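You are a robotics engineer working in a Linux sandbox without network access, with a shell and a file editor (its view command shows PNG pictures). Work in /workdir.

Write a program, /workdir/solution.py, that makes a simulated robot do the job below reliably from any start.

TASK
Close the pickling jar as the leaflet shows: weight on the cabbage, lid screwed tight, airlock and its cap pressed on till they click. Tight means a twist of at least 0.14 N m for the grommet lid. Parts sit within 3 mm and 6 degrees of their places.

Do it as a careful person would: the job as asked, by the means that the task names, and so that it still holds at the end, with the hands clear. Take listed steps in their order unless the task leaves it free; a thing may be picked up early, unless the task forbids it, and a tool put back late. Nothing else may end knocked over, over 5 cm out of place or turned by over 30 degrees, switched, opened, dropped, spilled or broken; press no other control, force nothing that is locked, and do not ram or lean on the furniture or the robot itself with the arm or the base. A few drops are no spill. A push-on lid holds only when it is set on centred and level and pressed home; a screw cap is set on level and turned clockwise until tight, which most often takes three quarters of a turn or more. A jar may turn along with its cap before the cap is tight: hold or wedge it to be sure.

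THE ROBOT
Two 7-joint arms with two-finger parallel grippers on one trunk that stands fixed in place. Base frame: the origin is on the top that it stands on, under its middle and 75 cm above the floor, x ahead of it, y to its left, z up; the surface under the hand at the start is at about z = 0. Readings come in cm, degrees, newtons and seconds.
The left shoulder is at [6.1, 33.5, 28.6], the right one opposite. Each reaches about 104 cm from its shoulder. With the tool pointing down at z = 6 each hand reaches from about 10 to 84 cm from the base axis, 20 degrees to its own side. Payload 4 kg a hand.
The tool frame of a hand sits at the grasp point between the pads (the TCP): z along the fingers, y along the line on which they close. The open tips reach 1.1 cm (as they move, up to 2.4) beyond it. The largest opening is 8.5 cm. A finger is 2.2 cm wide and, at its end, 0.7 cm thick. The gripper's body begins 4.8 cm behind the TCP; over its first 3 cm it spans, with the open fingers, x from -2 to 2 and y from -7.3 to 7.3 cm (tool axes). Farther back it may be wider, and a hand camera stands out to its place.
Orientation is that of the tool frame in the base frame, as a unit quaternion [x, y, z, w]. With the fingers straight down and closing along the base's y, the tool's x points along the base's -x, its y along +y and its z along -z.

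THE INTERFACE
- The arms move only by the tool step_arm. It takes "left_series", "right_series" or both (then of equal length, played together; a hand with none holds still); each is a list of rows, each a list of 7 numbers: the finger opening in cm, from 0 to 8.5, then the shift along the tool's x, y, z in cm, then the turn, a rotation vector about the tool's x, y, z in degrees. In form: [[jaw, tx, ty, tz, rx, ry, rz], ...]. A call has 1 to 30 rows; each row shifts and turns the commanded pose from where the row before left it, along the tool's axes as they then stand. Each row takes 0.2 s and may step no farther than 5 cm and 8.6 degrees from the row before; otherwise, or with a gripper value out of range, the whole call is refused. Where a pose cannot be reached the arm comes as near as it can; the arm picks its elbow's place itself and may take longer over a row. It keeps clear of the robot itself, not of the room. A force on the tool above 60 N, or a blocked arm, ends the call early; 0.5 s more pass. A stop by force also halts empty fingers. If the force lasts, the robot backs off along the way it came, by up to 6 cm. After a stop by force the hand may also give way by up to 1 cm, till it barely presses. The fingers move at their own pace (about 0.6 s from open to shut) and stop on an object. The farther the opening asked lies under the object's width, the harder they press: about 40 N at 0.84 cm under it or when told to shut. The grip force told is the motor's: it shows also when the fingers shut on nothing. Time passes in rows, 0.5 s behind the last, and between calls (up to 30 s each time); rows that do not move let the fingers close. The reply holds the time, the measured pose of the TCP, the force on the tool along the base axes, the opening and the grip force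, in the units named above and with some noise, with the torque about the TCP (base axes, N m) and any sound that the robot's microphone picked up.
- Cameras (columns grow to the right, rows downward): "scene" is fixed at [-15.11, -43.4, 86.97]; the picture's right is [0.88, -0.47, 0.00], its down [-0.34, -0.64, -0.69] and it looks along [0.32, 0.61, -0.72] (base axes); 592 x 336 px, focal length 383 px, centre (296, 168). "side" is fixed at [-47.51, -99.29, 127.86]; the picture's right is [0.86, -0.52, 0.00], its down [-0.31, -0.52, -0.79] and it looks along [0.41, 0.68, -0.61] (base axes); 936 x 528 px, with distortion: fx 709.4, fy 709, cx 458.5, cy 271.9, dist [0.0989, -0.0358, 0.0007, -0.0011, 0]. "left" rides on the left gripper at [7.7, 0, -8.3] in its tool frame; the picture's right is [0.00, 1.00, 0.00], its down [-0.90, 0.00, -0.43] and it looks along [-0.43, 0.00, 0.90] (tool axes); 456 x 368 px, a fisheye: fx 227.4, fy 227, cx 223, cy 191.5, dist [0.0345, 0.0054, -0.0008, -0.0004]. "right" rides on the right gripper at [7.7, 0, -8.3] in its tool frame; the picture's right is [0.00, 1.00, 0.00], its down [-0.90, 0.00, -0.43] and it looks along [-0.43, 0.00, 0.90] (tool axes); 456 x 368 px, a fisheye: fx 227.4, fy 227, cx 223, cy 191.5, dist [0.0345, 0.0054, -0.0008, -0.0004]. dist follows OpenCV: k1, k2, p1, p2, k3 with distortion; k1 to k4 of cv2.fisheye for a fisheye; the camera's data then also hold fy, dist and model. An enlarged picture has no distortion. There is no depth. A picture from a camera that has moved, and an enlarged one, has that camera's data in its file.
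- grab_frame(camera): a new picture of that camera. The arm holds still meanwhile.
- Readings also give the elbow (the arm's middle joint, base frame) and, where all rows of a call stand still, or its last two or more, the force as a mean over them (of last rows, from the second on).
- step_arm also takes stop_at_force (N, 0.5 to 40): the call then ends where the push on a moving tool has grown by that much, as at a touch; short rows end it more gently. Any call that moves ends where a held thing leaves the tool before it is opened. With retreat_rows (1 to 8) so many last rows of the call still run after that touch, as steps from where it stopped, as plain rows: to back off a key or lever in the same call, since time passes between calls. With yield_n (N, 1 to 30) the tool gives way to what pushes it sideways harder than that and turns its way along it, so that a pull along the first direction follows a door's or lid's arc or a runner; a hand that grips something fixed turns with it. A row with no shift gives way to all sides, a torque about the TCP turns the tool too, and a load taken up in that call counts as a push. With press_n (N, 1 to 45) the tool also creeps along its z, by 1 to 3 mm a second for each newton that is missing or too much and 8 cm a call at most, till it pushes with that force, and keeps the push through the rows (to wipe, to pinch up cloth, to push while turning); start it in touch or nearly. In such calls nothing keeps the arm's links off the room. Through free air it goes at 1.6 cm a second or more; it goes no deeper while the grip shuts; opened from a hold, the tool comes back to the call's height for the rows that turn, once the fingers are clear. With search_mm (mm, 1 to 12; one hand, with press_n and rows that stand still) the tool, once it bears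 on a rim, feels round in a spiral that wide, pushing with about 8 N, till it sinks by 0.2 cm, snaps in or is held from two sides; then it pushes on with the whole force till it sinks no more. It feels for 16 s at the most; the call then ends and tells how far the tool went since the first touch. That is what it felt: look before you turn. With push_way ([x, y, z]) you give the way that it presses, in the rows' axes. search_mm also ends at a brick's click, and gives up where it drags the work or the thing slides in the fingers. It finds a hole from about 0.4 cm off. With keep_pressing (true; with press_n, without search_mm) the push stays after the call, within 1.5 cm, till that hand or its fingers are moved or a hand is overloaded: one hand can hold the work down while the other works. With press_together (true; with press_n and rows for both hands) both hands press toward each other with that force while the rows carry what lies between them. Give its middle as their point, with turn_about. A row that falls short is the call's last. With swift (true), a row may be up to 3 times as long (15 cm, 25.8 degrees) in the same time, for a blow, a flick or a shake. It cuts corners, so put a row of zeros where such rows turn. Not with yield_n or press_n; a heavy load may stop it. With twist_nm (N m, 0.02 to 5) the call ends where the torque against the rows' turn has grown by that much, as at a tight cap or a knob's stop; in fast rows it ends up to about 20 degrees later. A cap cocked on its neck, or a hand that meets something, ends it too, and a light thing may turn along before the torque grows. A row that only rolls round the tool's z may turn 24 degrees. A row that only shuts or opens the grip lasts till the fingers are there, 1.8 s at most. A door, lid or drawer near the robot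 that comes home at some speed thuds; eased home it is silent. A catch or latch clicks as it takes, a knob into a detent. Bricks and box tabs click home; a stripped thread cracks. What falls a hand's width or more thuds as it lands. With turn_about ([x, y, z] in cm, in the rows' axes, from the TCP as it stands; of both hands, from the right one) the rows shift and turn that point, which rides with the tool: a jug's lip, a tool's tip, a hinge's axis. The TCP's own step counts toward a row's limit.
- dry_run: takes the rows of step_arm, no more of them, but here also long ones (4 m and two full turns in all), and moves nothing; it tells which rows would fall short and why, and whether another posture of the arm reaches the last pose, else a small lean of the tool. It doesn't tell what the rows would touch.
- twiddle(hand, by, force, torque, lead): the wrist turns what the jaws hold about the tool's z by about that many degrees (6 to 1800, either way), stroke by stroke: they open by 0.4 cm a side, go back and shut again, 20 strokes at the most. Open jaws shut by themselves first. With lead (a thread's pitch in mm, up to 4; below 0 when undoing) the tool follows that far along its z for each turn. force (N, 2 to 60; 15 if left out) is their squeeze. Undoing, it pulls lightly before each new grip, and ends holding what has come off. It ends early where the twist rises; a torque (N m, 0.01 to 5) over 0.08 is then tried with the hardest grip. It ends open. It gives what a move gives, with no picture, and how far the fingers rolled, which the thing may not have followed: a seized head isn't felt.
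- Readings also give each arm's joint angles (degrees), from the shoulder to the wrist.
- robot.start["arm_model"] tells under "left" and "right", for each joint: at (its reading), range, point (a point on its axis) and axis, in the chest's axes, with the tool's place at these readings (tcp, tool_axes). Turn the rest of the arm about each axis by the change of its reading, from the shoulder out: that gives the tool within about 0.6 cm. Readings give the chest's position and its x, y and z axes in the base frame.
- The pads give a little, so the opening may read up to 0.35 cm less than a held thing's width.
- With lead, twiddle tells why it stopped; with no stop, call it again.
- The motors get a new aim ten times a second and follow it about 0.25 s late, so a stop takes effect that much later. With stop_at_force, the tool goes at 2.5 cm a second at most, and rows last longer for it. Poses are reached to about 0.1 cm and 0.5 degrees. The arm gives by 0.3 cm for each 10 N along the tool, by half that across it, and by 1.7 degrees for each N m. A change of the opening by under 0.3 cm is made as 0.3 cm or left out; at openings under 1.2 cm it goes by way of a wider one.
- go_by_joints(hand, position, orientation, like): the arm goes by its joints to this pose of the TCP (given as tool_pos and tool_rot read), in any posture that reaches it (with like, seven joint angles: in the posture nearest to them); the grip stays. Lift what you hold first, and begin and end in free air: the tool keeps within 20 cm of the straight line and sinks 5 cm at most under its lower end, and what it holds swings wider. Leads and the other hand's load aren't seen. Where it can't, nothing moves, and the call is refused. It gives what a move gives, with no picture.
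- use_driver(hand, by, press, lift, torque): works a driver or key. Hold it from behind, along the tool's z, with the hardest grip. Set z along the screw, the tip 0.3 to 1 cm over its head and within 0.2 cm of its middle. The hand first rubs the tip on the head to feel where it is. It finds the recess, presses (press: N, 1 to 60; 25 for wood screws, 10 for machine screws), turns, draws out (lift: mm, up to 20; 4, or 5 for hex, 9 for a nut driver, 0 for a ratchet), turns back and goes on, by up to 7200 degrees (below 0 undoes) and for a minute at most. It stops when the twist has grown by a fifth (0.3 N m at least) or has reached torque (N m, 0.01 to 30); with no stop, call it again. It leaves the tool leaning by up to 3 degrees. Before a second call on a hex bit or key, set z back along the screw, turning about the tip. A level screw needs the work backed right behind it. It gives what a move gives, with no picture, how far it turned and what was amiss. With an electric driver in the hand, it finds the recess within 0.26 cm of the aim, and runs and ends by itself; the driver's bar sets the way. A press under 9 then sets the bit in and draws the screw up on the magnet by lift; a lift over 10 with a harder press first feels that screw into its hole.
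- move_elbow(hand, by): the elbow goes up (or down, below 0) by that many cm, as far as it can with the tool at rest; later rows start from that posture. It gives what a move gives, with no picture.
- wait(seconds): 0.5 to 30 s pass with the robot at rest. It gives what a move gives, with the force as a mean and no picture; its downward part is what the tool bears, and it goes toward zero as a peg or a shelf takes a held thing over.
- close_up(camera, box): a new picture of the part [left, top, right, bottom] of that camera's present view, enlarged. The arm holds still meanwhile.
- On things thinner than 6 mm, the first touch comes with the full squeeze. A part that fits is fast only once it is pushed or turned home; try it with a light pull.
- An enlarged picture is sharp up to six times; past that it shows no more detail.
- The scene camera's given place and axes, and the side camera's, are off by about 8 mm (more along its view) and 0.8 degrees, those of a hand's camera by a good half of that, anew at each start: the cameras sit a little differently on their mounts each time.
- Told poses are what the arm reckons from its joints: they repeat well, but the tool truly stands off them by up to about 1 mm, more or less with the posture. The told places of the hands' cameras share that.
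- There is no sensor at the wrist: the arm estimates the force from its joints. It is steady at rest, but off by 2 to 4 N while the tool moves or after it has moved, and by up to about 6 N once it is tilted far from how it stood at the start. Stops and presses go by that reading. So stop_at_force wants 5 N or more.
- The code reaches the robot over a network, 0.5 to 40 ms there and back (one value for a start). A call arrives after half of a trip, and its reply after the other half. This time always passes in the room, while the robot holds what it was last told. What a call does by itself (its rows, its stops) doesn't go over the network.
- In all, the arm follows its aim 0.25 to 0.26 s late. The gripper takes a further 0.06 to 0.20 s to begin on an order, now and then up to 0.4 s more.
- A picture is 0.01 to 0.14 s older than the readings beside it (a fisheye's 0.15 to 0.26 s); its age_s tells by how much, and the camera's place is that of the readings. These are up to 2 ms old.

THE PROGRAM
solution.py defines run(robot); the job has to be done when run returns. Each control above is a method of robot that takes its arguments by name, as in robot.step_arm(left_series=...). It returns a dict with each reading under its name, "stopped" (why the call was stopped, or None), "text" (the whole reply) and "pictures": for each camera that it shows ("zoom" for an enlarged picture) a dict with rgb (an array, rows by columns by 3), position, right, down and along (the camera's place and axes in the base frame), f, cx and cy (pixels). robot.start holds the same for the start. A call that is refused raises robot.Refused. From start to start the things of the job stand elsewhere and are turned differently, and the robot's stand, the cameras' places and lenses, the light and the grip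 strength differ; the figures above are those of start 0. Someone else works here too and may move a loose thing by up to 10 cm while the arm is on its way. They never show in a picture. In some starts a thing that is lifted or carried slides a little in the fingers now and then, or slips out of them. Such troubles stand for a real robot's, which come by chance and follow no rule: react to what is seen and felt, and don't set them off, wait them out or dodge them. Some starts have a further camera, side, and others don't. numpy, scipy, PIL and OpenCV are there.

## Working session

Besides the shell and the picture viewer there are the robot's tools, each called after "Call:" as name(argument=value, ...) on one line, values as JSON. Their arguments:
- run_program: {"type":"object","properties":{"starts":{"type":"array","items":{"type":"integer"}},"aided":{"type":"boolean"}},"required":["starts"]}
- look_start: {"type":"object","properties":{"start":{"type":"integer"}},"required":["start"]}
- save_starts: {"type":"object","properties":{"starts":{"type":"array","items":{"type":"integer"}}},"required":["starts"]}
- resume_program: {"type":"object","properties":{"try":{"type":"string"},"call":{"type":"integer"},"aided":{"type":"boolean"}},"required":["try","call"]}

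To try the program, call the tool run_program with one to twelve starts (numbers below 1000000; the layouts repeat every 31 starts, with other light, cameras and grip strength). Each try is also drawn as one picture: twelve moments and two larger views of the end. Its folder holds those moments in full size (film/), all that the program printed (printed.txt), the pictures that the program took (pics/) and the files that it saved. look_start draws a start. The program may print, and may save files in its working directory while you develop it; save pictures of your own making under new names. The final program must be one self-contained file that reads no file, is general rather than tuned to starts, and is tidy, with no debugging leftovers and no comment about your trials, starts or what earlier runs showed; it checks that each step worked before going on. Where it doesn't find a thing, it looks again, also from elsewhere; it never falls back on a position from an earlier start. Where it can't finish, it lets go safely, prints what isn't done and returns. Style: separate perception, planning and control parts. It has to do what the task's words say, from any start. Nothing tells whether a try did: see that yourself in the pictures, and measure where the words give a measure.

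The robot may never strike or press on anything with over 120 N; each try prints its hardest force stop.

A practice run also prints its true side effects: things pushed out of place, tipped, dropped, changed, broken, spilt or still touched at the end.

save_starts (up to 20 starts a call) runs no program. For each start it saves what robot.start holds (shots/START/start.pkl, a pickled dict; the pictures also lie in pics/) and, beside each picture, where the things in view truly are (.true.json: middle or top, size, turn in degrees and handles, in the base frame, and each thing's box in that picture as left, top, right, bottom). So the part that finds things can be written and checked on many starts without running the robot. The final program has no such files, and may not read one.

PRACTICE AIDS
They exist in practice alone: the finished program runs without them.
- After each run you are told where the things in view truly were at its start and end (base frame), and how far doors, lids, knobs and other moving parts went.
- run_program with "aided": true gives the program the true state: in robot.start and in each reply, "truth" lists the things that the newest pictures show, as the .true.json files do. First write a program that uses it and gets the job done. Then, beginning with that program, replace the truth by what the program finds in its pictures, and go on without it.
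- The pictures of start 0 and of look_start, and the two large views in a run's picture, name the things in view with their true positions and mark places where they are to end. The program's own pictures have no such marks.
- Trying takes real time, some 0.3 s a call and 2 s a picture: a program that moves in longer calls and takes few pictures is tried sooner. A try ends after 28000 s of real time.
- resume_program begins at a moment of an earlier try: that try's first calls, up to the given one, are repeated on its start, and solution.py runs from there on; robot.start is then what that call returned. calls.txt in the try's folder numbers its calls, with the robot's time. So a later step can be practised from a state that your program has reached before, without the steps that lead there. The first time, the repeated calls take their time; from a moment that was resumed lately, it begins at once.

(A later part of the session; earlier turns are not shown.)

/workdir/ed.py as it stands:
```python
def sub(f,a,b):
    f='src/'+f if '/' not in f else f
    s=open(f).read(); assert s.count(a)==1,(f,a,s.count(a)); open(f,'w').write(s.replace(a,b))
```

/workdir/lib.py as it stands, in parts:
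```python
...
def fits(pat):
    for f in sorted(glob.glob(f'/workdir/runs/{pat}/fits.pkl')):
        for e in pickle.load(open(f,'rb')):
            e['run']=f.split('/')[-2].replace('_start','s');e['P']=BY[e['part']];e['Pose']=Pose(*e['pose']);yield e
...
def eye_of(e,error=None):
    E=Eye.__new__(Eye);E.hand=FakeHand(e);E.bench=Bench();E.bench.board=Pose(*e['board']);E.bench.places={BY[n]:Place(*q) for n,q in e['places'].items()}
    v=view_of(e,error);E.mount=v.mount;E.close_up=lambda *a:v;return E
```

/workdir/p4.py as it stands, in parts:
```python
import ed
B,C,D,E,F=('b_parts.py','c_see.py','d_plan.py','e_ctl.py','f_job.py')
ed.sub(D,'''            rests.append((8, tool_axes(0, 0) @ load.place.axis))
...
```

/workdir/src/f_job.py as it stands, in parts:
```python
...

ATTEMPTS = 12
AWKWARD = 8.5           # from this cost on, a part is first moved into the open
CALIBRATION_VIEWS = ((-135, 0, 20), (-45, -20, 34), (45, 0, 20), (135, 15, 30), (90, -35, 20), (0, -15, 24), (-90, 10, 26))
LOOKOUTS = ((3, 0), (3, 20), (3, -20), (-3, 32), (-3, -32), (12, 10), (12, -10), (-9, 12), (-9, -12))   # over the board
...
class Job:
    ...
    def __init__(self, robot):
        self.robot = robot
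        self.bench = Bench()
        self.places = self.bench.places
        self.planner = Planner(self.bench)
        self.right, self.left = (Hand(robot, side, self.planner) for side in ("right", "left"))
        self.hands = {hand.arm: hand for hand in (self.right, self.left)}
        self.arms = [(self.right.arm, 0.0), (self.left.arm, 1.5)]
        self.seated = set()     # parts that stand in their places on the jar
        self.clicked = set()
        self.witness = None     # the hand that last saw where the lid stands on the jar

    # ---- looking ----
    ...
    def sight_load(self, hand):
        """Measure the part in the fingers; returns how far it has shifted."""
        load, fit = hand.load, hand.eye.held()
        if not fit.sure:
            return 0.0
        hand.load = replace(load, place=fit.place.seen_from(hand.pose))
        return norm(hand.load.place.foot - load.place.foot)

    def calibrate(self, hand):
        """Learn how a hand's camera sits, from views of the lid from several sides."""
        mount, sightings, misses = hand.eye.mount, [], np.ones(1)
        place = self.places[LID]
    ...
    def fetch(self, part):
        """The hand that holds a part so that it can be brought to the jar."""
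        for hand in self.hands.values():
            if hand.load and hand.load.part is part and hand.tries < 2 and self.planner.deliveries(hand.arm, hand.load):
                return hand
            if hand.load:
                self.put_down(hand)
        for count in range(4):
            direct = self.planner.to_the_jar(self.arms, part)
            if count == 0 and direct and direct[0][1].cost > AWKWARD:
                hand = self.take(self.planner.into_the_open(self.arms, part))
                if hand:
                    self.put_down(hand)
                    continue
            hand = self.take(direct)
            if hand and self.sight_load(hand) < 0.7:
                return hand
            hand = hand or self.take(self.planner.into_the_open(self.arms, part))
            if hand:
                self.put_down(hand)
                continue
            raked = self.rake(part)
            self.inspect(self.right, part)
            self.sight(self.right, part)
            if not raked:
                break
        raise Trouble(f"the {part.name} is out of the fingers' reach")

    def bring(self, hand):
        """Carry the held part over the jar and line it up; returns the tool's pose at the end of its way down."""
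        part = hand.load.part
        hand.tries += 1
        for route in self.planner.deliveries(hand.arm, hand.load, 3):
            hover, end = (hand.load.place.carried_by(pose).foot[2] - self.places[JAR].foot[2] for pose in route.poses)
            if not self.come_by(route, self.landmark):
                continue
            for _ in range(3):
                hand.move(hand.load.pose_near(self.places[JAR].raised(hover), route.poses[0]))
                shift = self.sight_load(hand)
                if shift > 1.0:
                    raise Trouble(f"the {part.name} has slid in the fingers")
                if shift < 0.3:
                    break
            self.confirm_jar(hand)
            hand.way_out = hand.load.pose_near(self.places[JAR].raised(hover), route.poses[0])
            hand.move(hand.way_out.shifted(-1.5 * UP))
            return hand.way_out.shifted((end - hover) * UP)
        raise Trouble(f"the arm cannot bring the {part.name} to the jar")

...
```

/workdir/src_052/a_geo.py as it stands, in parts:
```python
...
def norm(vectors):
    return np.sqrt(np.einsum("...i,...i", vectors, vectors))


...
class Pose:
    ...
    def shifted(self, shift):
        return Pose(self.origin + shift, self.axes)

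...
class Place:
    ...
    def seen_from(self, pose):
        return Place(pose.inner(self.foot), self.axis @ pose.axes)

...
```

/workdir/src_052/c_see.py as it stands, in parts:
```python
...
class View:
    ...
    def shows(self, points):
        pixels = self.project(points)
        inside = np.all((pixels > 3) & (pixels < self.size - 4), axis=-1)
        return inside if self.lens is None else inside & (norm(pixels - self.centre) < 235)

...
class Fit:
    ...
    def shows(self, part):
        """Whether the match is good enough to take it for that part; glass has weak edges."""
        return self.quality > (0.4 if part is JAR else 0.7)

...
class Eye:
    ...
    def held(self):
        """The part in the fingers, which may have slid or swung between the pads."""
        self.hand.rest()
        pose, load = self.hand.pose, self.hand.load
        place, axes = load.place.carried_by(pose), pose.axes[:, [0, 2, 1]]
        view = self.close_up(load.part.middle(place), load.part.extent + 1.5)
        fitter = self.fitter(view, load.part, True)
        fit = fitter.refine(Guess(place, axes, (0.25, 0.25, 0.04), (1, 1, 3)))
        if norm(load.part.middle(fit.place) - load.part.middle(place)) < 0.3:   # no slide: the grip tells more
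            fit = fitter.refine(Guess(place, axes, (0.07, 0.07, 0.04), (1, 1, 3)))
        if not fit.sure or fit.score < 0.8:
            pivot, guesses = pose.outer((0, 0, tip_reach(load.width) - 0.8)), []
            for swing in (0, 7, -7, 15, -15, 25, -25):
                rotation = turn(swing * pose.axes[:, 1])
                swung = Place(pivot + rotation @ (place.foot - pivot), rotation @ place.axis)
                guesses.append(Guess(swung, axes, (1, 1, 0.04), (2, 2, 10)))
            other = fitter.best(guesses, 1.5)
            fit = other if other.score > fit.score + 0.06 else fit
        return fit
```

```bash
cd /workdir && grep -c "has slid" runs/0[3-5]*/printed.txt | grep -v ":0"; echo; for f in runs/052*/printed.txt; do echo "$f: $(grep -h Trouble $f | sort | uniq -c | tr '\n' ';')"; done; grep -n "def set_downs" -A40 src/d_plan.py; grep -n "def deliveries" -A25 src/d_plan.py
```

```text
runs/035_start76/printed.txt:1
runs/052_start106/printed.txt:1

runs/052_start100/printed.txt:       1 Trouble: the airlock cup did not come to sit in its place;      1 Trouble: the airlock cup is not quite where it was seen;      1 Trouble: the arm cannot bring the airlock cup to the jar;      1 Trouble: the fingers met something on the way to the airlock cup;
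runs/052_start101/printed.txt:       1 Trouble: the vent cap is not quite where it was seen;
runs/052_start102/printed.txt: 
runs/052_start103/printed.txt: 
runs/052_start104/printed.txt:       1 Trouble: the airlock cup does not sit in its place;      3 Trouble: the airlock cup is not quite where it was seen;      2 Trouble: the arm cannot bring the float bell to the jar;      1 Trouble: the fingers did not close on the airlock cup;
runs/052_start106/printed.txt:       1 Trouble: the airlock cup does not sit in its place;      1 Trouble: the airlock cup has slid in the fingers;      1 Trouble: the float bell is not quite where it was seen;      1 Trouble: the weight is no longer in the fingers;
runs/052_start110/printed.txt:       1 Trouble: the airlock cup is not quite where it was seen;      1 Trouble: the fingers did not close on the weight;      1 Trouble: the vent cap is not quite where it was seen;      1 Trouble: the weight is not quite where it was seen;
runs/052_start95/printed.txt: 
runs/052_start96/printed.txt:       2 Trouble: the lid is no longer in the fingers;      1 Trouble: the weight is no longer in the fingers;
runs/052_start97/printed.txt: 
runs/052_start98/printed.txt:       1 Trouble: the airlock cup is not quite where it was seen;      1 Trouble: the float bell is not quite where it was seen;      1 Trouble: the vent cap is not quite where it was seen;      1 Trouble: the weight is not quite where it was seen;
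runs/052_start99/printed.txt: 
335:    def set_downs(self, arm, load, count=1, below=None):
336-        """Routes that put a held part down on a free spot of the board: upright, lying, or at worst as it hangs.
337-
338-        With below, only rests with less than that tilt will do.
339-        """
340-        part, bench = load.part, self.bench
341-        rests = [(0, UP)] * (0 in part.rests)
342-        if 90 in part.rests + part.tumbles and (below or 180) > 90:
343-            rests += [(1 if 90 in part.rests else 3, axis) for axis in (LEFT, -LEFT, -AHEAD, AHEAD)]
344-        if below is None:
345-            hanging = tool_axes(0, 0) @ load.place.axis
346-            rests.append((8 + angle(hanging, UP) / 20, hanging))
347-        options = []
348-        for across, along in itertools.product((-7, -2, 3, 8), range(-20, 21, 5)):
349-            spot = bench.board.outer((across, along, BOARD_TOP))
350-            cramp = self.cramp(part, spot)
351-            for cost, axis in rests if cramp < 3.5 else []:
352-                place = part.resting(spot, axis)
353-                poses = [load.pose_for(place, azimuth) for azimuth in range(0, 360, 30)]
354-                options += [(cost + cramp + (angle(pose.axes[:, 2], -UP) / 40) ** 2, pose) for pose in poses]
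355-        found = self.cheapest(options, lambda pose: self.route(arm, [pose.shifted(3 * UP), pose], load.width + 2, load), count)
356-        return [route for _, route in found]
357-
358-    def meetings(self, arm, load, count=1, giving=True):
359-        """Routes to the spot where the lid goes from hand to hand, with its knob toward the hand that takes it."""
360-        place = Place(np.array(MEETING), LEFT * np.sign(arm.shoulder[1]) * (-1 if giving else 1))
361-        options = []
362-        for azimuth in range(0, 360, 30):
363-            pose = load.pose_for(place, azimuth)
364-            before = pose.shifted(-10 * pose.axes[:, 2])
365-            options.append((0, [before.turned(align(pose.axes[:, 2], -UP), before.origin), before, pose]))
366-        return [route for _, route in self.cheapest(options, lambda way: self.route(arm, way, load.width + 2, load), count)]
367-
368-    def pickups(self, arms, part, holds, skews, onward, count=3):
369-        """Ways to take a part from which onward(arm, load) finds a route: (grasp, route) pairs."""
370-        place, known = self.bench.places[part], {}
371-
372-        def check(option):
373-            arm, grasp, azimuth, slanting = option
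374-            key, pose = (arm, grasp.hold, grasp.tilt), grasp.pose(place, azimuth)
375-            start = pose.shifted(6 * (-pose.axes[:, 2] if slanting else UP))
317:    def deliveries(self, arm, load, count=1):
318-        """Routes that bring a held part straight down onto its seat, or as near as it may be let go."""
319-        part = load.part
320-        seat = self.bench.places[JAR].raised(part.seat)
321-        unseen = is_hidden(CAMERA.origin, part.skin(load.place), load.width).mean()
322-        poor_view = 6 * max(0, unseen - 0.5) + max(0, angle(CAMERA.axes[:, 2], -load.place.axis) - 50) / 20
323-
324-        def check(azimuth):
325-            pose = load.pose_for(seat, azimuth)
326-            for drop in np.arange(0, part.drop + 0.01, 0.15):
327-                if self.bench.clearance(placed_balls([pose.shifted(drop * UP)], body_balls(load.width + 1))) > 0:
328-                    poses = [pose.shifted(height * UP) for height in (part.entry + 1.5, drop)]
329-                    route = self.route(arm, poses, load.width + 1, wanted=1.5)
330-                    return route and replace(route, cost=route.cost + drop)
331-            return None
332-
333-        return [route for _, route in self.cheapest([(poor_view, 140 * i) for i in range(18)], check, count)]
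334-
335-    def set_downs(self, arm, load, count=1, below=None):
336-        """Routes that put a held part down on a free spot of the board: upright, lying, or at worst as it hangs.
337-
338-        With below, only rests with less than that tilt will do.
339-        """
340-        part, bench = load.part, self.bench
341-        rests = [(0, UP)] * (0 in part.rests)
342-        if 90 in part.rests + part.tumbles and (below or 180) > 90:
```

```bash
cd /workdir && cat lib.py && cat src/dev_log.py && sed -n 218,300p src/c_see.py
```

```text
import os
os.environ['OMP_NUM_THREADS']=os.environ['OPENBLAS_NUM_THREADS']='1'
exec(compile(''.join(open('/workdir/src/'+f).read() for f in('a_geo.py','b_parts.py','c_see.py','d_plan.py')),'all','exec'))
from dview import load
from mont import mont
import time,sys,pickle,re
np.set_printoptions(precision=2,suppress=True,linewidth=170)
NAMES={JAR:'pickling jar',WEIGHT:'pickle weight',LID:'grommet lid',CUP:'airlock cup',BELL:'float bell',CAP:'vent cap'}
BYNAME={n:p for p,n in NAMES.items()}
nothing=lambda p:np.zeros(len(p),bool)
def draw(view,part,place,covered=nothing,size=456):
    e=visible_edges(part,place,view.camera.origin,covered);im=view.rgb[...,::-1].astype(np.uint8).copy()
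    for p,t in zip(view.project(e.points),e.tints): cv2.circle(im,(int(p[0]*16),int(p[1]*16)),18,(255,0,0) if t=='shade' else (0,255,0),-1,cv2.LINE_AA,4)
    return im
import glob
BY={p.name:p for p in PARTS}
def fits(pat):
    for f in sorted(glob.glob(f'/workdir/runs/{pat}/fits.pkl')):
        for e in pickle.load(open(f,'rb')):
            e['run']=f.split('/')[-2].replace('_start','s');e['P']=BY[e['part']];e['Pose']=Pose(*e['pose']);yield e
def view_of(e,error=None):
    m=Mount();m.error=e['error'] if error is None else error;m.known=e['known'];o,A=e['told']
    return View(dict(rgb=cv2.imdecode(e['rgb'],1),position=o,right=A[:,0],down=A[:,1],along=A[:,2],f=e['focal'][0],fy=e['focal'][1],cx=e['centre'][0]+.5,cy=e['centre'][1]+.5),m)
class FakeHand:
    def __init__(s,e):
        s.side=e['side'];s.pose=e['Pose'];s.width=e['width'];l=e['load'];s.load=l and Load(BY[l[0]],Place(l[1],l[2]),l[3])
def eye_of(e,error=None):
    E=Eye.__new__(Eye);E.hand=FakeHand(e);E.bench=Bench();E.bench.board=Pose(*e['board']);E.bench.places={BY[n]:Place(*q) for n,q in e['places'].items()}
    v=view_of(e,error);E.mount=v.mount;E.close_up=lambda *a:v;return E

# ---- dev logging (never in the final file)
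import time as _t, pickle as _pk
np.set_printoptions(precision=2,suppress=True,linewidth=200)
_N={JAR:'pickling jar',WEIGHT:'pickle weight',LID:'grommet lid',CUP:'airlock cup',BELL:'float bell',CAP:'vent cap'}
_F=open('log.txt','w');_T={};_S={'n':0,'clock':0,'t0':_t.time()}
def _log(*a): print('%6.1f %4.0f #%d'%(_S['clock'],_t.time()-_S['t0'],_S['n']),*a,file=_F,flush=True)
class _R:
    def __init__(s,r): s.r=r;s.start=r.start;s.Refused=r.Refused;_T.update({t['name']:t for t in r.start.get('truth',[])})
    def __getattr__(s,n):
        def call(**k):
            _S['n']+=1
            try: a=getattr(s.r,n)(**k)
            except s.Refused as e: _log('  REFUSED',n,str(e)[:200]);raise
            _S['clock']=a.get('clock',_S['clock'])
            for t in a.get('truth',[]) or []:
                o=_T.get(t['name'])
                if o and t['name'] in _N.values() and n in('close_up','grab_frame') and norm(np.subtract(o['centre'],t['centre']))>1 and max(o['centre'][2],t['centre'][2])<9: _log('  TRUTH MOVED',t['name'],o['centre'],t['centre'])
                _T[t['name']]=t
            ex=[l[:90] for l in a['text'].splitlines() if l.startswith(('heard','stopped','the '))]
            if n=='step_arm' and (ex or len(k)>1):
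                h='left' if 'left_series' in k else 'right'
                _log('    step',len(k[h+'_series']),{x:y for x,y in k.items() if 'series' not in x and x!='push_way'},a[h+'_tool_pos'],'F',a[h+'_wrist_force'],'T',a[h+'_torque'][2],'w',a[h+'_gripper_width'],ex or '')
            elif ex or (n=='dry_run' and any('short' in x and a[x] for x in a)): _log('    ',n,ex or a['text'][:300])
            return a
        return call
_K=[]
def _fitlog(tag,eye,part,f):
    t=_T.get(_N[part]);e=''
    if t: e='err %s true tilt %s'%(part.middle(f.place)-t['centre'],t.get('tilt'))+(' offjar %s'%(np.subtract(t['centre'],_T[_N[JAR]]['centre'])[:2]) if t['centre'][2]>10 else '')
    _log('   fit',tag,part.name,'q%.2f s%.2f'%(f.quality,f.score),f.place.foot,'t%.1f'%f.place.tilt,e,eye.hand.side[0],eye.hand.arm.joints.round().astype(int).tolist())
    if f.view is not None:
        ed=visible_edges(part,f.place,f.view.camera.origin,eye.fitter(f.view,part).covered);im=f.view.rgb[...,::-1].astype(np.uint8).copy()
        for p,tt in zip(f.view.project(ed.points),ed.tints): cv2.circle(im,(int(p[0]*16),int(p[1]*16)),16,(255,0,0) if tt=='shade' else (0,255,0),-1,cv2.LINE_AA,4)
        h=eye.hand;v=f.view
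        _K.append(dict(n=_S['n'],tag=tag,part=part.name,rgb=cv2.imencode('.png',v.rgb.astype(np.uint8))[1],told=(v.told.origin,v.told.axes),focal=v.focal,centre=v.centre,error=v.mount.error.copy(),known=v.mount.known,pose=(h.pose.origin,h.pose.axes),width=h.width,side=h.side,joints=h.arm.joints,
          load=h.load and (h.load.part.name,h.load.place.foot,h.load.place.axis,h.load.width),places={p.name:(q.foot,q.axis) for p,q in eye.bench.places.items()},board=(eye.bench.board.origin,eye.bench.board.axes),fit=(f.place.foot,f.place.axis,f.quality),truth=t,all={k:(x['centre'],x.get('tilt')) for k,x in _T.items() if k in _N.values()},seated=[p.name for p in _S['job'].seated]))
        cv2.imwrite('fit%03d_%s_%s.jpg'%(_S['n'],tag,part.name.split()[-1]),im)
def _wrap(c,n,after=None,before=None):
    f=getattr(c,n)
    def g(s,*a,**k):
        if before: before(s,*a,**k)
        t=_t.time();r=f(s,*a,**k)
        if after: after(s,r,_t.time()-t,*a,**k)
        return r
    setattr(c,n,g)
_wrap(Eye,'measure',lambda s,r,t,part,*a,**k:_fitlog('see',s,part,r))
_wrap(Eye,'held',lambda s,r,t:_fitlog('held',s,s.hand.load.part,r))
_wrap(Mount,'calibrate',lambda s,r,t,*a:_log('  calib',s.error,r))
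_wrap(Planner,'pickups',lambda s,r,t,arms,p,h,k,on,*a:_log(' pickups',p.name,getattr(on,'__name__','turn over'),'%.0fs'%t,[(ro.arm.side,g.hold.width,g.tilt,g.skew,round(float(ro.cost),1)) for g,ro in r]))
_wrap(Planner,'from_above',lambda s,r,t,*a,**k:_log(' from_above','%.0fs'%t,[(ro.arm.side,g.tilt,g.sweep,round(float(ro.cost),1)) for g,ro in r]))
_wrap(Planner,'viewpoint',lambda s,r,t,arm,p,*a,**k:_log('  viewpoint',p.name,'%.1fs'%t,r and round(r.cost,1)) if r is None or t>3 else 0)
_wrap(Planner,'rakes',lambda s,r,t,*a:_log(' rakes','%.0fs'%t,[(ro.arm.side,w,ro.poses[1].origin,ro.poses[2].origin,round(float(ro.cost),1)) for w,ro in r]))
_wrap(Job,'centre',before=lambda s,p:_log('RECENTRE',s.off_centre(p)))
_wrap(Job,'press_home',before=lambda s,p:_log('PRESS_HOME'))
_wrap(Job,'check',lambda s,r,t,h,p:_log('  checked',p.name,s.off_centre(p)))
_wrap(Hand,'enter',lambda s,r,t,ro:0 if r else _log('  enter failed',ro.poses[0].origin))
_wrap(Hand,'grip',lambda s,r,t,l:_log('  grip',s.side,l.part.name,s.width,s.pose.origin))
_wrap(Job,'stroke',lambda s,r,t,*a:_log('  stroke twist %.2f lid z %.2f'%(r,s.bench.places[LID].foot[2])))
_wrap(Job,'let_go',before=lambda s,h,*a,**k:_log('  let go',h.load.part.name,'off %.2f'%s.standing_off(h),(h.load_place.foot-s.places[JAR].foot)[:2],'tilt %.1f'%h.load_place.tilt))
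_wrap(Job,'attempt',before=lambda s,st,r:_log('STEP',getattr(st,'__name__',None) or st.args[0].name))
_wrap(Job,'do',before=lambda s:_S.update(job=s))
_wrap(Hand,'move',lambda s,r,t,*g,**k:_log('    move err',s.pose.origin-g[-1].origin) if s.load or norm(s.pose.origin-g[-1].origin)>.2 else 0)
_wrap(Hand,'swing',lambda s,r,t,*g:_log('    swing with load',r) if s.load else 0)
_init=Trouble.__init__
def _ti(s,*a): _log('TROUBLE',*a);_init(s,*a)
Trouble.__init__=_ti
_run=run
def run(robot):
    try: _run(_R(robot));_log('END')
    except Exception:
        import traceback;_log('CRASH',traceback.format_exc())
    finally: _pk.dump(_K,open('fits.pkl','wb'))
        """The guess moved along its first two axes to where its outline fits best, with a score."""
        edges = visible_edges(self.part, guess.place, self.eye, self.covered)
        rows = edges.tints != "shade"
        if rows.sum() < 12:
            return -1.0, guess
        edges = Edges(edges.points[rows], edges.normals[rows], edges.tints[rows])
        ticks = np.arange(-reach, reach + 0.01, 0.25)
        moves = np.array(list(itertools.product(ticks, ticks))) @ guess.axes[:, :2].T
        middle = self.part.middle(guess.place)
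        shifts = self.view.project(middle + moves) - self.view.project(middle)
        scores = np.tanh(self.steps(edges, np.zeros(1), 0.25, shifts) / 1.5).mean(axis=0)
        best = np.argmax(scores - 0.03 * norm(moves) / max(reach, 1))
        return scores[best], replace(guess, place=Place(guess.place.foot + moves[best], guess.place.axis))

    def refine(self, guess):
        """Draw the outline onto the nearest edges, held back by what the guess allows."""
        part, place = self.part, guess.place
        grain = max(0.06, 1.6 / self.view.pixels_per_cm(part.middle(place)))
        stiffness = np.zeros((6, 6))
        stiffness[:3, :3] = guess.axes.T / np.array(guess.shift)[:, None]
        stiffness[3:, 3:] = guess.axes.T / np.radians(guess.swing)[:, None]
        for window in (0.6, 0.5, 0.35, 0.25, 0.2, 0.15, 0.15):
            edges = visible_edges(part, place, self.eye, self.covered)
            outline = edges.tints != "shade"
            if outline.sum() < 12:
                return Fit(place, 0.0, 0.0, None)
            offsets = np.linspace(-window, window, 25)
            drops = self.steps(edges, offsets, max(grain, window / 4))
            summits = drops >= cv2.dilate(drops, np.ones((1, 5), np.uint8))
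            liked = summits * np.tanh(np.maximum(drops, 0)) * np.exp(-0.5 * (offsets / (0.7 * window)) ** 2)
            peak = np.abs(offsets - offsets[liked.argmax(axis=1)][:, None]) <= 1.5 * grain
            height = np.where(peak, drops, 0).max(axis=1)
            crest = np.maximum(np.where(peak, drops, 0) - 0.6 * height[:, None], 0) + 1e-9
            found = crest @ offsets / crest.sum(axis=1)
            strength = np.clip(height, 0, 1)
            middle = part.middle(place)
            slopes = np.hstack([edges.normals, np.cross(edges.points - middle, edges.normals)])
            strayed = np.concatenate([middle - part.middle(guess.place), np.cross(guess.place.axis, place.axis)])
            change = np.zeros(6)
            for spread in (window, window / 2, window / 4):
                weights = strength * np.where(outline, 1, 0.3) / (1 + ((found - slopes @ change) / spread) ** 2)
                weights = np.sqrt(weights / len(weights)) / 0.012
                change = np.linalg.lstsq(np.vstack([slopes * weights[:, None], stiffness]),
                                         np.concatenate([found * weights, -stiffness @ strayed]), rcond=None)[0]
            axis = turn(np.degrees(change[3:])) @ place.axis
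            place = Place(middle + change[:3] - axis * part.height / 2, axis)
        miss = np.abs(found - slopes @ change)
        clear = np.clip(2 * height, 0, 1)
        sharp = clear * np.exp(-0.5 * (miss / 0.05) ** 2)
        return Fit(place, (clear * (miss < 0.11))[outline].mean(),
                   np.average(sharp, weights=np.where(outline, 1, 0.5)), self.view)

    def best(self, guesses, reach):
        slid = sorted((self.slide(guess, reach) for guess in guesses), key=lambda entry: -entry[0])
        return max((self.refine(guess) for _, guess in slid[:4]), key=lambda fit: fit.score)

    def right_way_up(self, place):
        """The cap has the same outline both ways up; its open end is the one that shows an inner rim."""
        flipped = Place(place.at(CAP.height), -place.axis)
        near, far = (place, flipped) if (self.eye - CAP.middle(place)) @ place.axis < 0 else (flipped, place)
        rim = near.circle(CAP_BORE, 0, 48)
        rim = rim[~self.covered(rim)]
        if len(rim) < 8:
            return place
        normals = unit(np.cross(rim - self.eye, np.cross(near.axis, rim - near.foot)))
        steps = self.steps(Edges(rim, normals, np.full(len(rim), "shade")), np.linspace(-0.1, 0.1, 9), 0.07)
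        return near if np.percentile(steps.max(axis=1), 30) > 1.2 else far


def resting_guesses(bench, part, spot, slack):
    """The usual and the odd ways in which a part can rest over a spot; slack is the doubt in height."""
    def guess(axis, floor, swing, doubt=slack):
        return Guess(part.resting(np.array([*spot[:2], floor]), axis), np.eye(3), (3, 3, doubt), swing)

    def level(tilts):
        return [guess(turn(azimuth * UP) @ turn(tilt * LEFT) @ UP, floor, (3, 3, 30) if tilt % 180 else (0.5, 0.5, 1))
                for floor in floors for tilt in tilts for azimuth in range(0, 360, 15 if tilt % 180 else 360)]

    local = bench.board.inner(spot)[:2]
    outside = np.abs(local) - BOARD_HALF
    floors = [floor for floor, possible in ((BOARD_TOP, outside.max() < 1.5), (0.0, outside.max() > -0.5)) if possible]
    usual, side = level(part.rests), np.argmax(outside)
    if part is not JAR and -1 < outside[side] < part.extent:    # it may hang over the board's edge
```

```bash
cd /workdir && export PYTHONPATH=/workdir && python3 - <<'E'
import ed
ed.sub('c_see.py',"for swing in (0, 7, -7, 15, -15, 25, -25):","for swing in (0, 7, -7, 15, -15, 25, -25, 37, -37, 50, -50):")
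ed.sub('f_job.py','''        """Measure the part in the fingers; returns how far it has shifted."""
        load, fit = hand.load, hand.eye.held()
        if not fit.sure:
            return 0.0
        hand.load = replace(load, place=fit.place.seen_from(hand.pose))
        return norm(hand.load.place.foot - load.place.foot)
''','''        """Measure the part in the fingers; returns how far it has shifted."""
        load, fit = hand.load, hand.eye.held()
        if fit.sure:
            hand.load = replace(load, place=fit.place.seen_from(hand.pose))
            return norm(hand.load.place.foot - load.place.foot)
        if fit.view and not fit.shows(load.part) and load.part not in self.doubted:
            self.doubted.add(load.part)
            return np.inf
        return 0.0
''')
ed.sub('f_job.py','''        self.clicked = set()
''','''        self.clicked = set()
        self.doubted = set()    # parts that were once gripped anew because they could not be made out in the fingers
''')
ed.sub('f_job.py','''                if shift > 1.0:
                    raise''','''                if shift > 1.0:
                    hand.tries = TRIES_PER_GRIP
                    raise''')
ed.sub('f_job.py','hand.tries < 2 and','hand.tries < TRIES_PER_GRIP and')
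ed.sub('f_job.py','''ATTEMPTS = 12
''','''ATTEMPTS = 12
TRIES_PER_GRIP = 2
''')
ed.sub('../lib.py','''class FakeHand:
''','''class FakeHand:
    def rest(s): pass
''')
E
cat > t23.py <<'E'
from lib import *
ims=[]
for e in fits('052*'):
    if e['tag']!='held': continue
    t=time.time();E=eye_of(e);f=E.held()
    d=norm(f.place.foot-e['fit'][0])
    if d>0.1 or e['fit'][2]<0.88:
        print(e['run'],e['n'],e['part'],'old q %.2f new q %.2f'%(e['fit'][2],f.quality),'d %.2f'%d,'tilt %.1f'%f.place.tilt,e['truth'] and e['truth'].get('tilt'),'%.1fs'%(time.time()-t))
E
python3 t23.py
```

```text
Traceback (most recent call last):
  File "<stdin>", line 32, in <module>
  File "/workdir/ed.py", line 3, in sub
    s=open(f).read(); assert s.count(a)==1,(f,a,s.count(a)); open(f,'w').write(s.replace(a,b))
      ~~~~^^^
FileNotFoundError: [Errno 2] No such file or directory: '../lib.py'
Traceback (most recent call last):
  File "/workdir/t23.py", line 1, in <module>
    from lib import *
  File "/workdir/lib.py", line 3, in <module>
    exec(compile(''.join(open('/workdir/src/'+f).read() for f in('a_geo.py','b_parts.py','c_see.py','d_plan.py')),'all','exec'))
    ~~~~^^^^^^^^^^^^^^^^^^^^^^^^^^^^^^^^^^^^^^^^^^^^^^^^^^^^^^^^^^^^^^^^^^^^^^^^^^^^^^^^^^^^^^^^^^^^^^^^^^^^^^^^^^^^^^^^^^^^^^^^
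  File "all", line 10, in <module>
    nothing=lambda p:np.zeros(len(p),bool)
    ^^^^^^^^^^
ModuleNotFoundError: No module named 'cv2'
```

```bash
cd /workdir && echo $PYTHONPATH && cat ed.py && sed -i 's/^class FakeHand:$/class FakeHand:\n    def rest(s): pass/' lib.py && python3 t23.py; diff -r src_052 src
```

```text
def sub(f,a,b):
    f='src/'+f if '/' not in f else f
    s=open(f).read(); assert s.count(a)==1,(f,a,s.count(a)); open(f,'w').write(s.replace(a,b))
052s100 260 airlock cup old q 0.54 new q 0.70 d 2.07 tilt 51.4 47 0.9s
052s106 466 float bell old q 0.86 new q 0.86 d 0.00 tilt 2.0 1 0.6s
052s95 202 airlock cup old q 0.95 new q 0.91 d 0.21 tilt 0.3 1 0.5s
diff -r src_052/c_see.py src/c_see.py
462c462
<             for swing in (0, 7, -7, 15, -15, 25, -25):
---
>             for swing in (0, 7, -7, 15, -15, 25, -25, 37, -37, 50, -50):
Only in src: dev_x5.py
diff -r src_052/f_job.py src/f_job.py
6a7
> TRIES_PER_GRIP = 2
27a29
>         self.doubted = set()    # parts that were once gripped anew because they could not be made out in the fingers
134a137,140
>     def measure_jar(self, hand):
>         self.inspect(hand, JAR)
>         self.sight(hand, JAR)
> 
166,169c172,178
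<         if not fit.sure:
<             return 0.0
<         hand.load = replace(load, place=fit.place.seen_from(hand.pose))
<         return norm(hand.load.place.foot - load.place.foot)
---
>         if fit.sure:
>             hand.load = replace(load, place=fit.place.seen_from(hand.pose))
>             return norm(hand.load.place.foot - load.place.foot)
>         if fit.view and not fit.shows(load.part) and load.part not in self.doubted:
>             self.doubted.add(load.part)
>             return np.inf
>         return 0.0
189c198
<                     if misses.max() < 0.12:
---
>                     if misses.max() < 0.06:
209,210c218
<         self.inspect(self.right, JAR)
<         self.sight(self.right, JAR)
---
>         self.measure_jar(self.right)
227c235,237
<         if shift > (0.8 if part is self.landmark else 0.3) or angle(new.axis, old.axis) > (4 if new.tilt < 150 else 10):
---
>         if shift > (0.6 if part is self.landmark else 0.3) or angle(new.axis, old.axis) > (4 if new.tilt < 150 else 10):
>             if part is JAR:
>                 self.measure_jar(hand)
229c239
<         if part is JAR and shift < 0.3:     # the earlier view, from above, was the sharper one
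---
>         if part is JAR:     # the earlier view, from above, was the sharper one
321c331
<             if hand.load and hand.load.part is part and hand.tries < 2 and self.planner.deliveries(hand.arm, hand.load):
---
>             if hand.load and hand.load.part is part and hand.tries < TRIES_PER_GRIP and self.planner.deliveries(hand.arm, hand.load):
357a368
>                     hand.tries = TRIES_PER_GRIP
```

```bash
cd /workdir && python3 - <<'E'
import ed
ed.sub('f_job.py','''        if fit.sure:
            hand.load = replace(load, place=fit.place.seen_from(hand.pose))
            return norm(hand.load.place.foot - load.place.foot)
        if fit.view and not fit.shows(load.part) and load.part not in self.doubted:
            self.doubted.add(load.part)
            return np.inf
        return 0.0
''','''        place = fit.place.seen_from(hand.pose)
        shift = norm(place.foot - load.place.foot)
        if not (fit.sure or shift > SLIDE and fit.quality > 0.55):  # a part that has swung far shows less clearly
            return 0.0
        hand.load = replace(load, place=place)
        return shift
''')
ed.sub('f_job.py','''        self.doubted = set()    # parts that were once gripped anew because they could not be made out in the fingers
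''','')
ed.sub('f_job.py','if shift > 1.0:','if shift > SLIDE:')
ed.sub('f_job.py','''TRIES_PER_GRIP = 2
''','''TRIES_PER_GRIP = 2
SLIDE = 1.0             # a part that has shifted farther in the fingers is put down and gripped anew
''')
E
./build.sh log && echo ok
```

```text
ok
```

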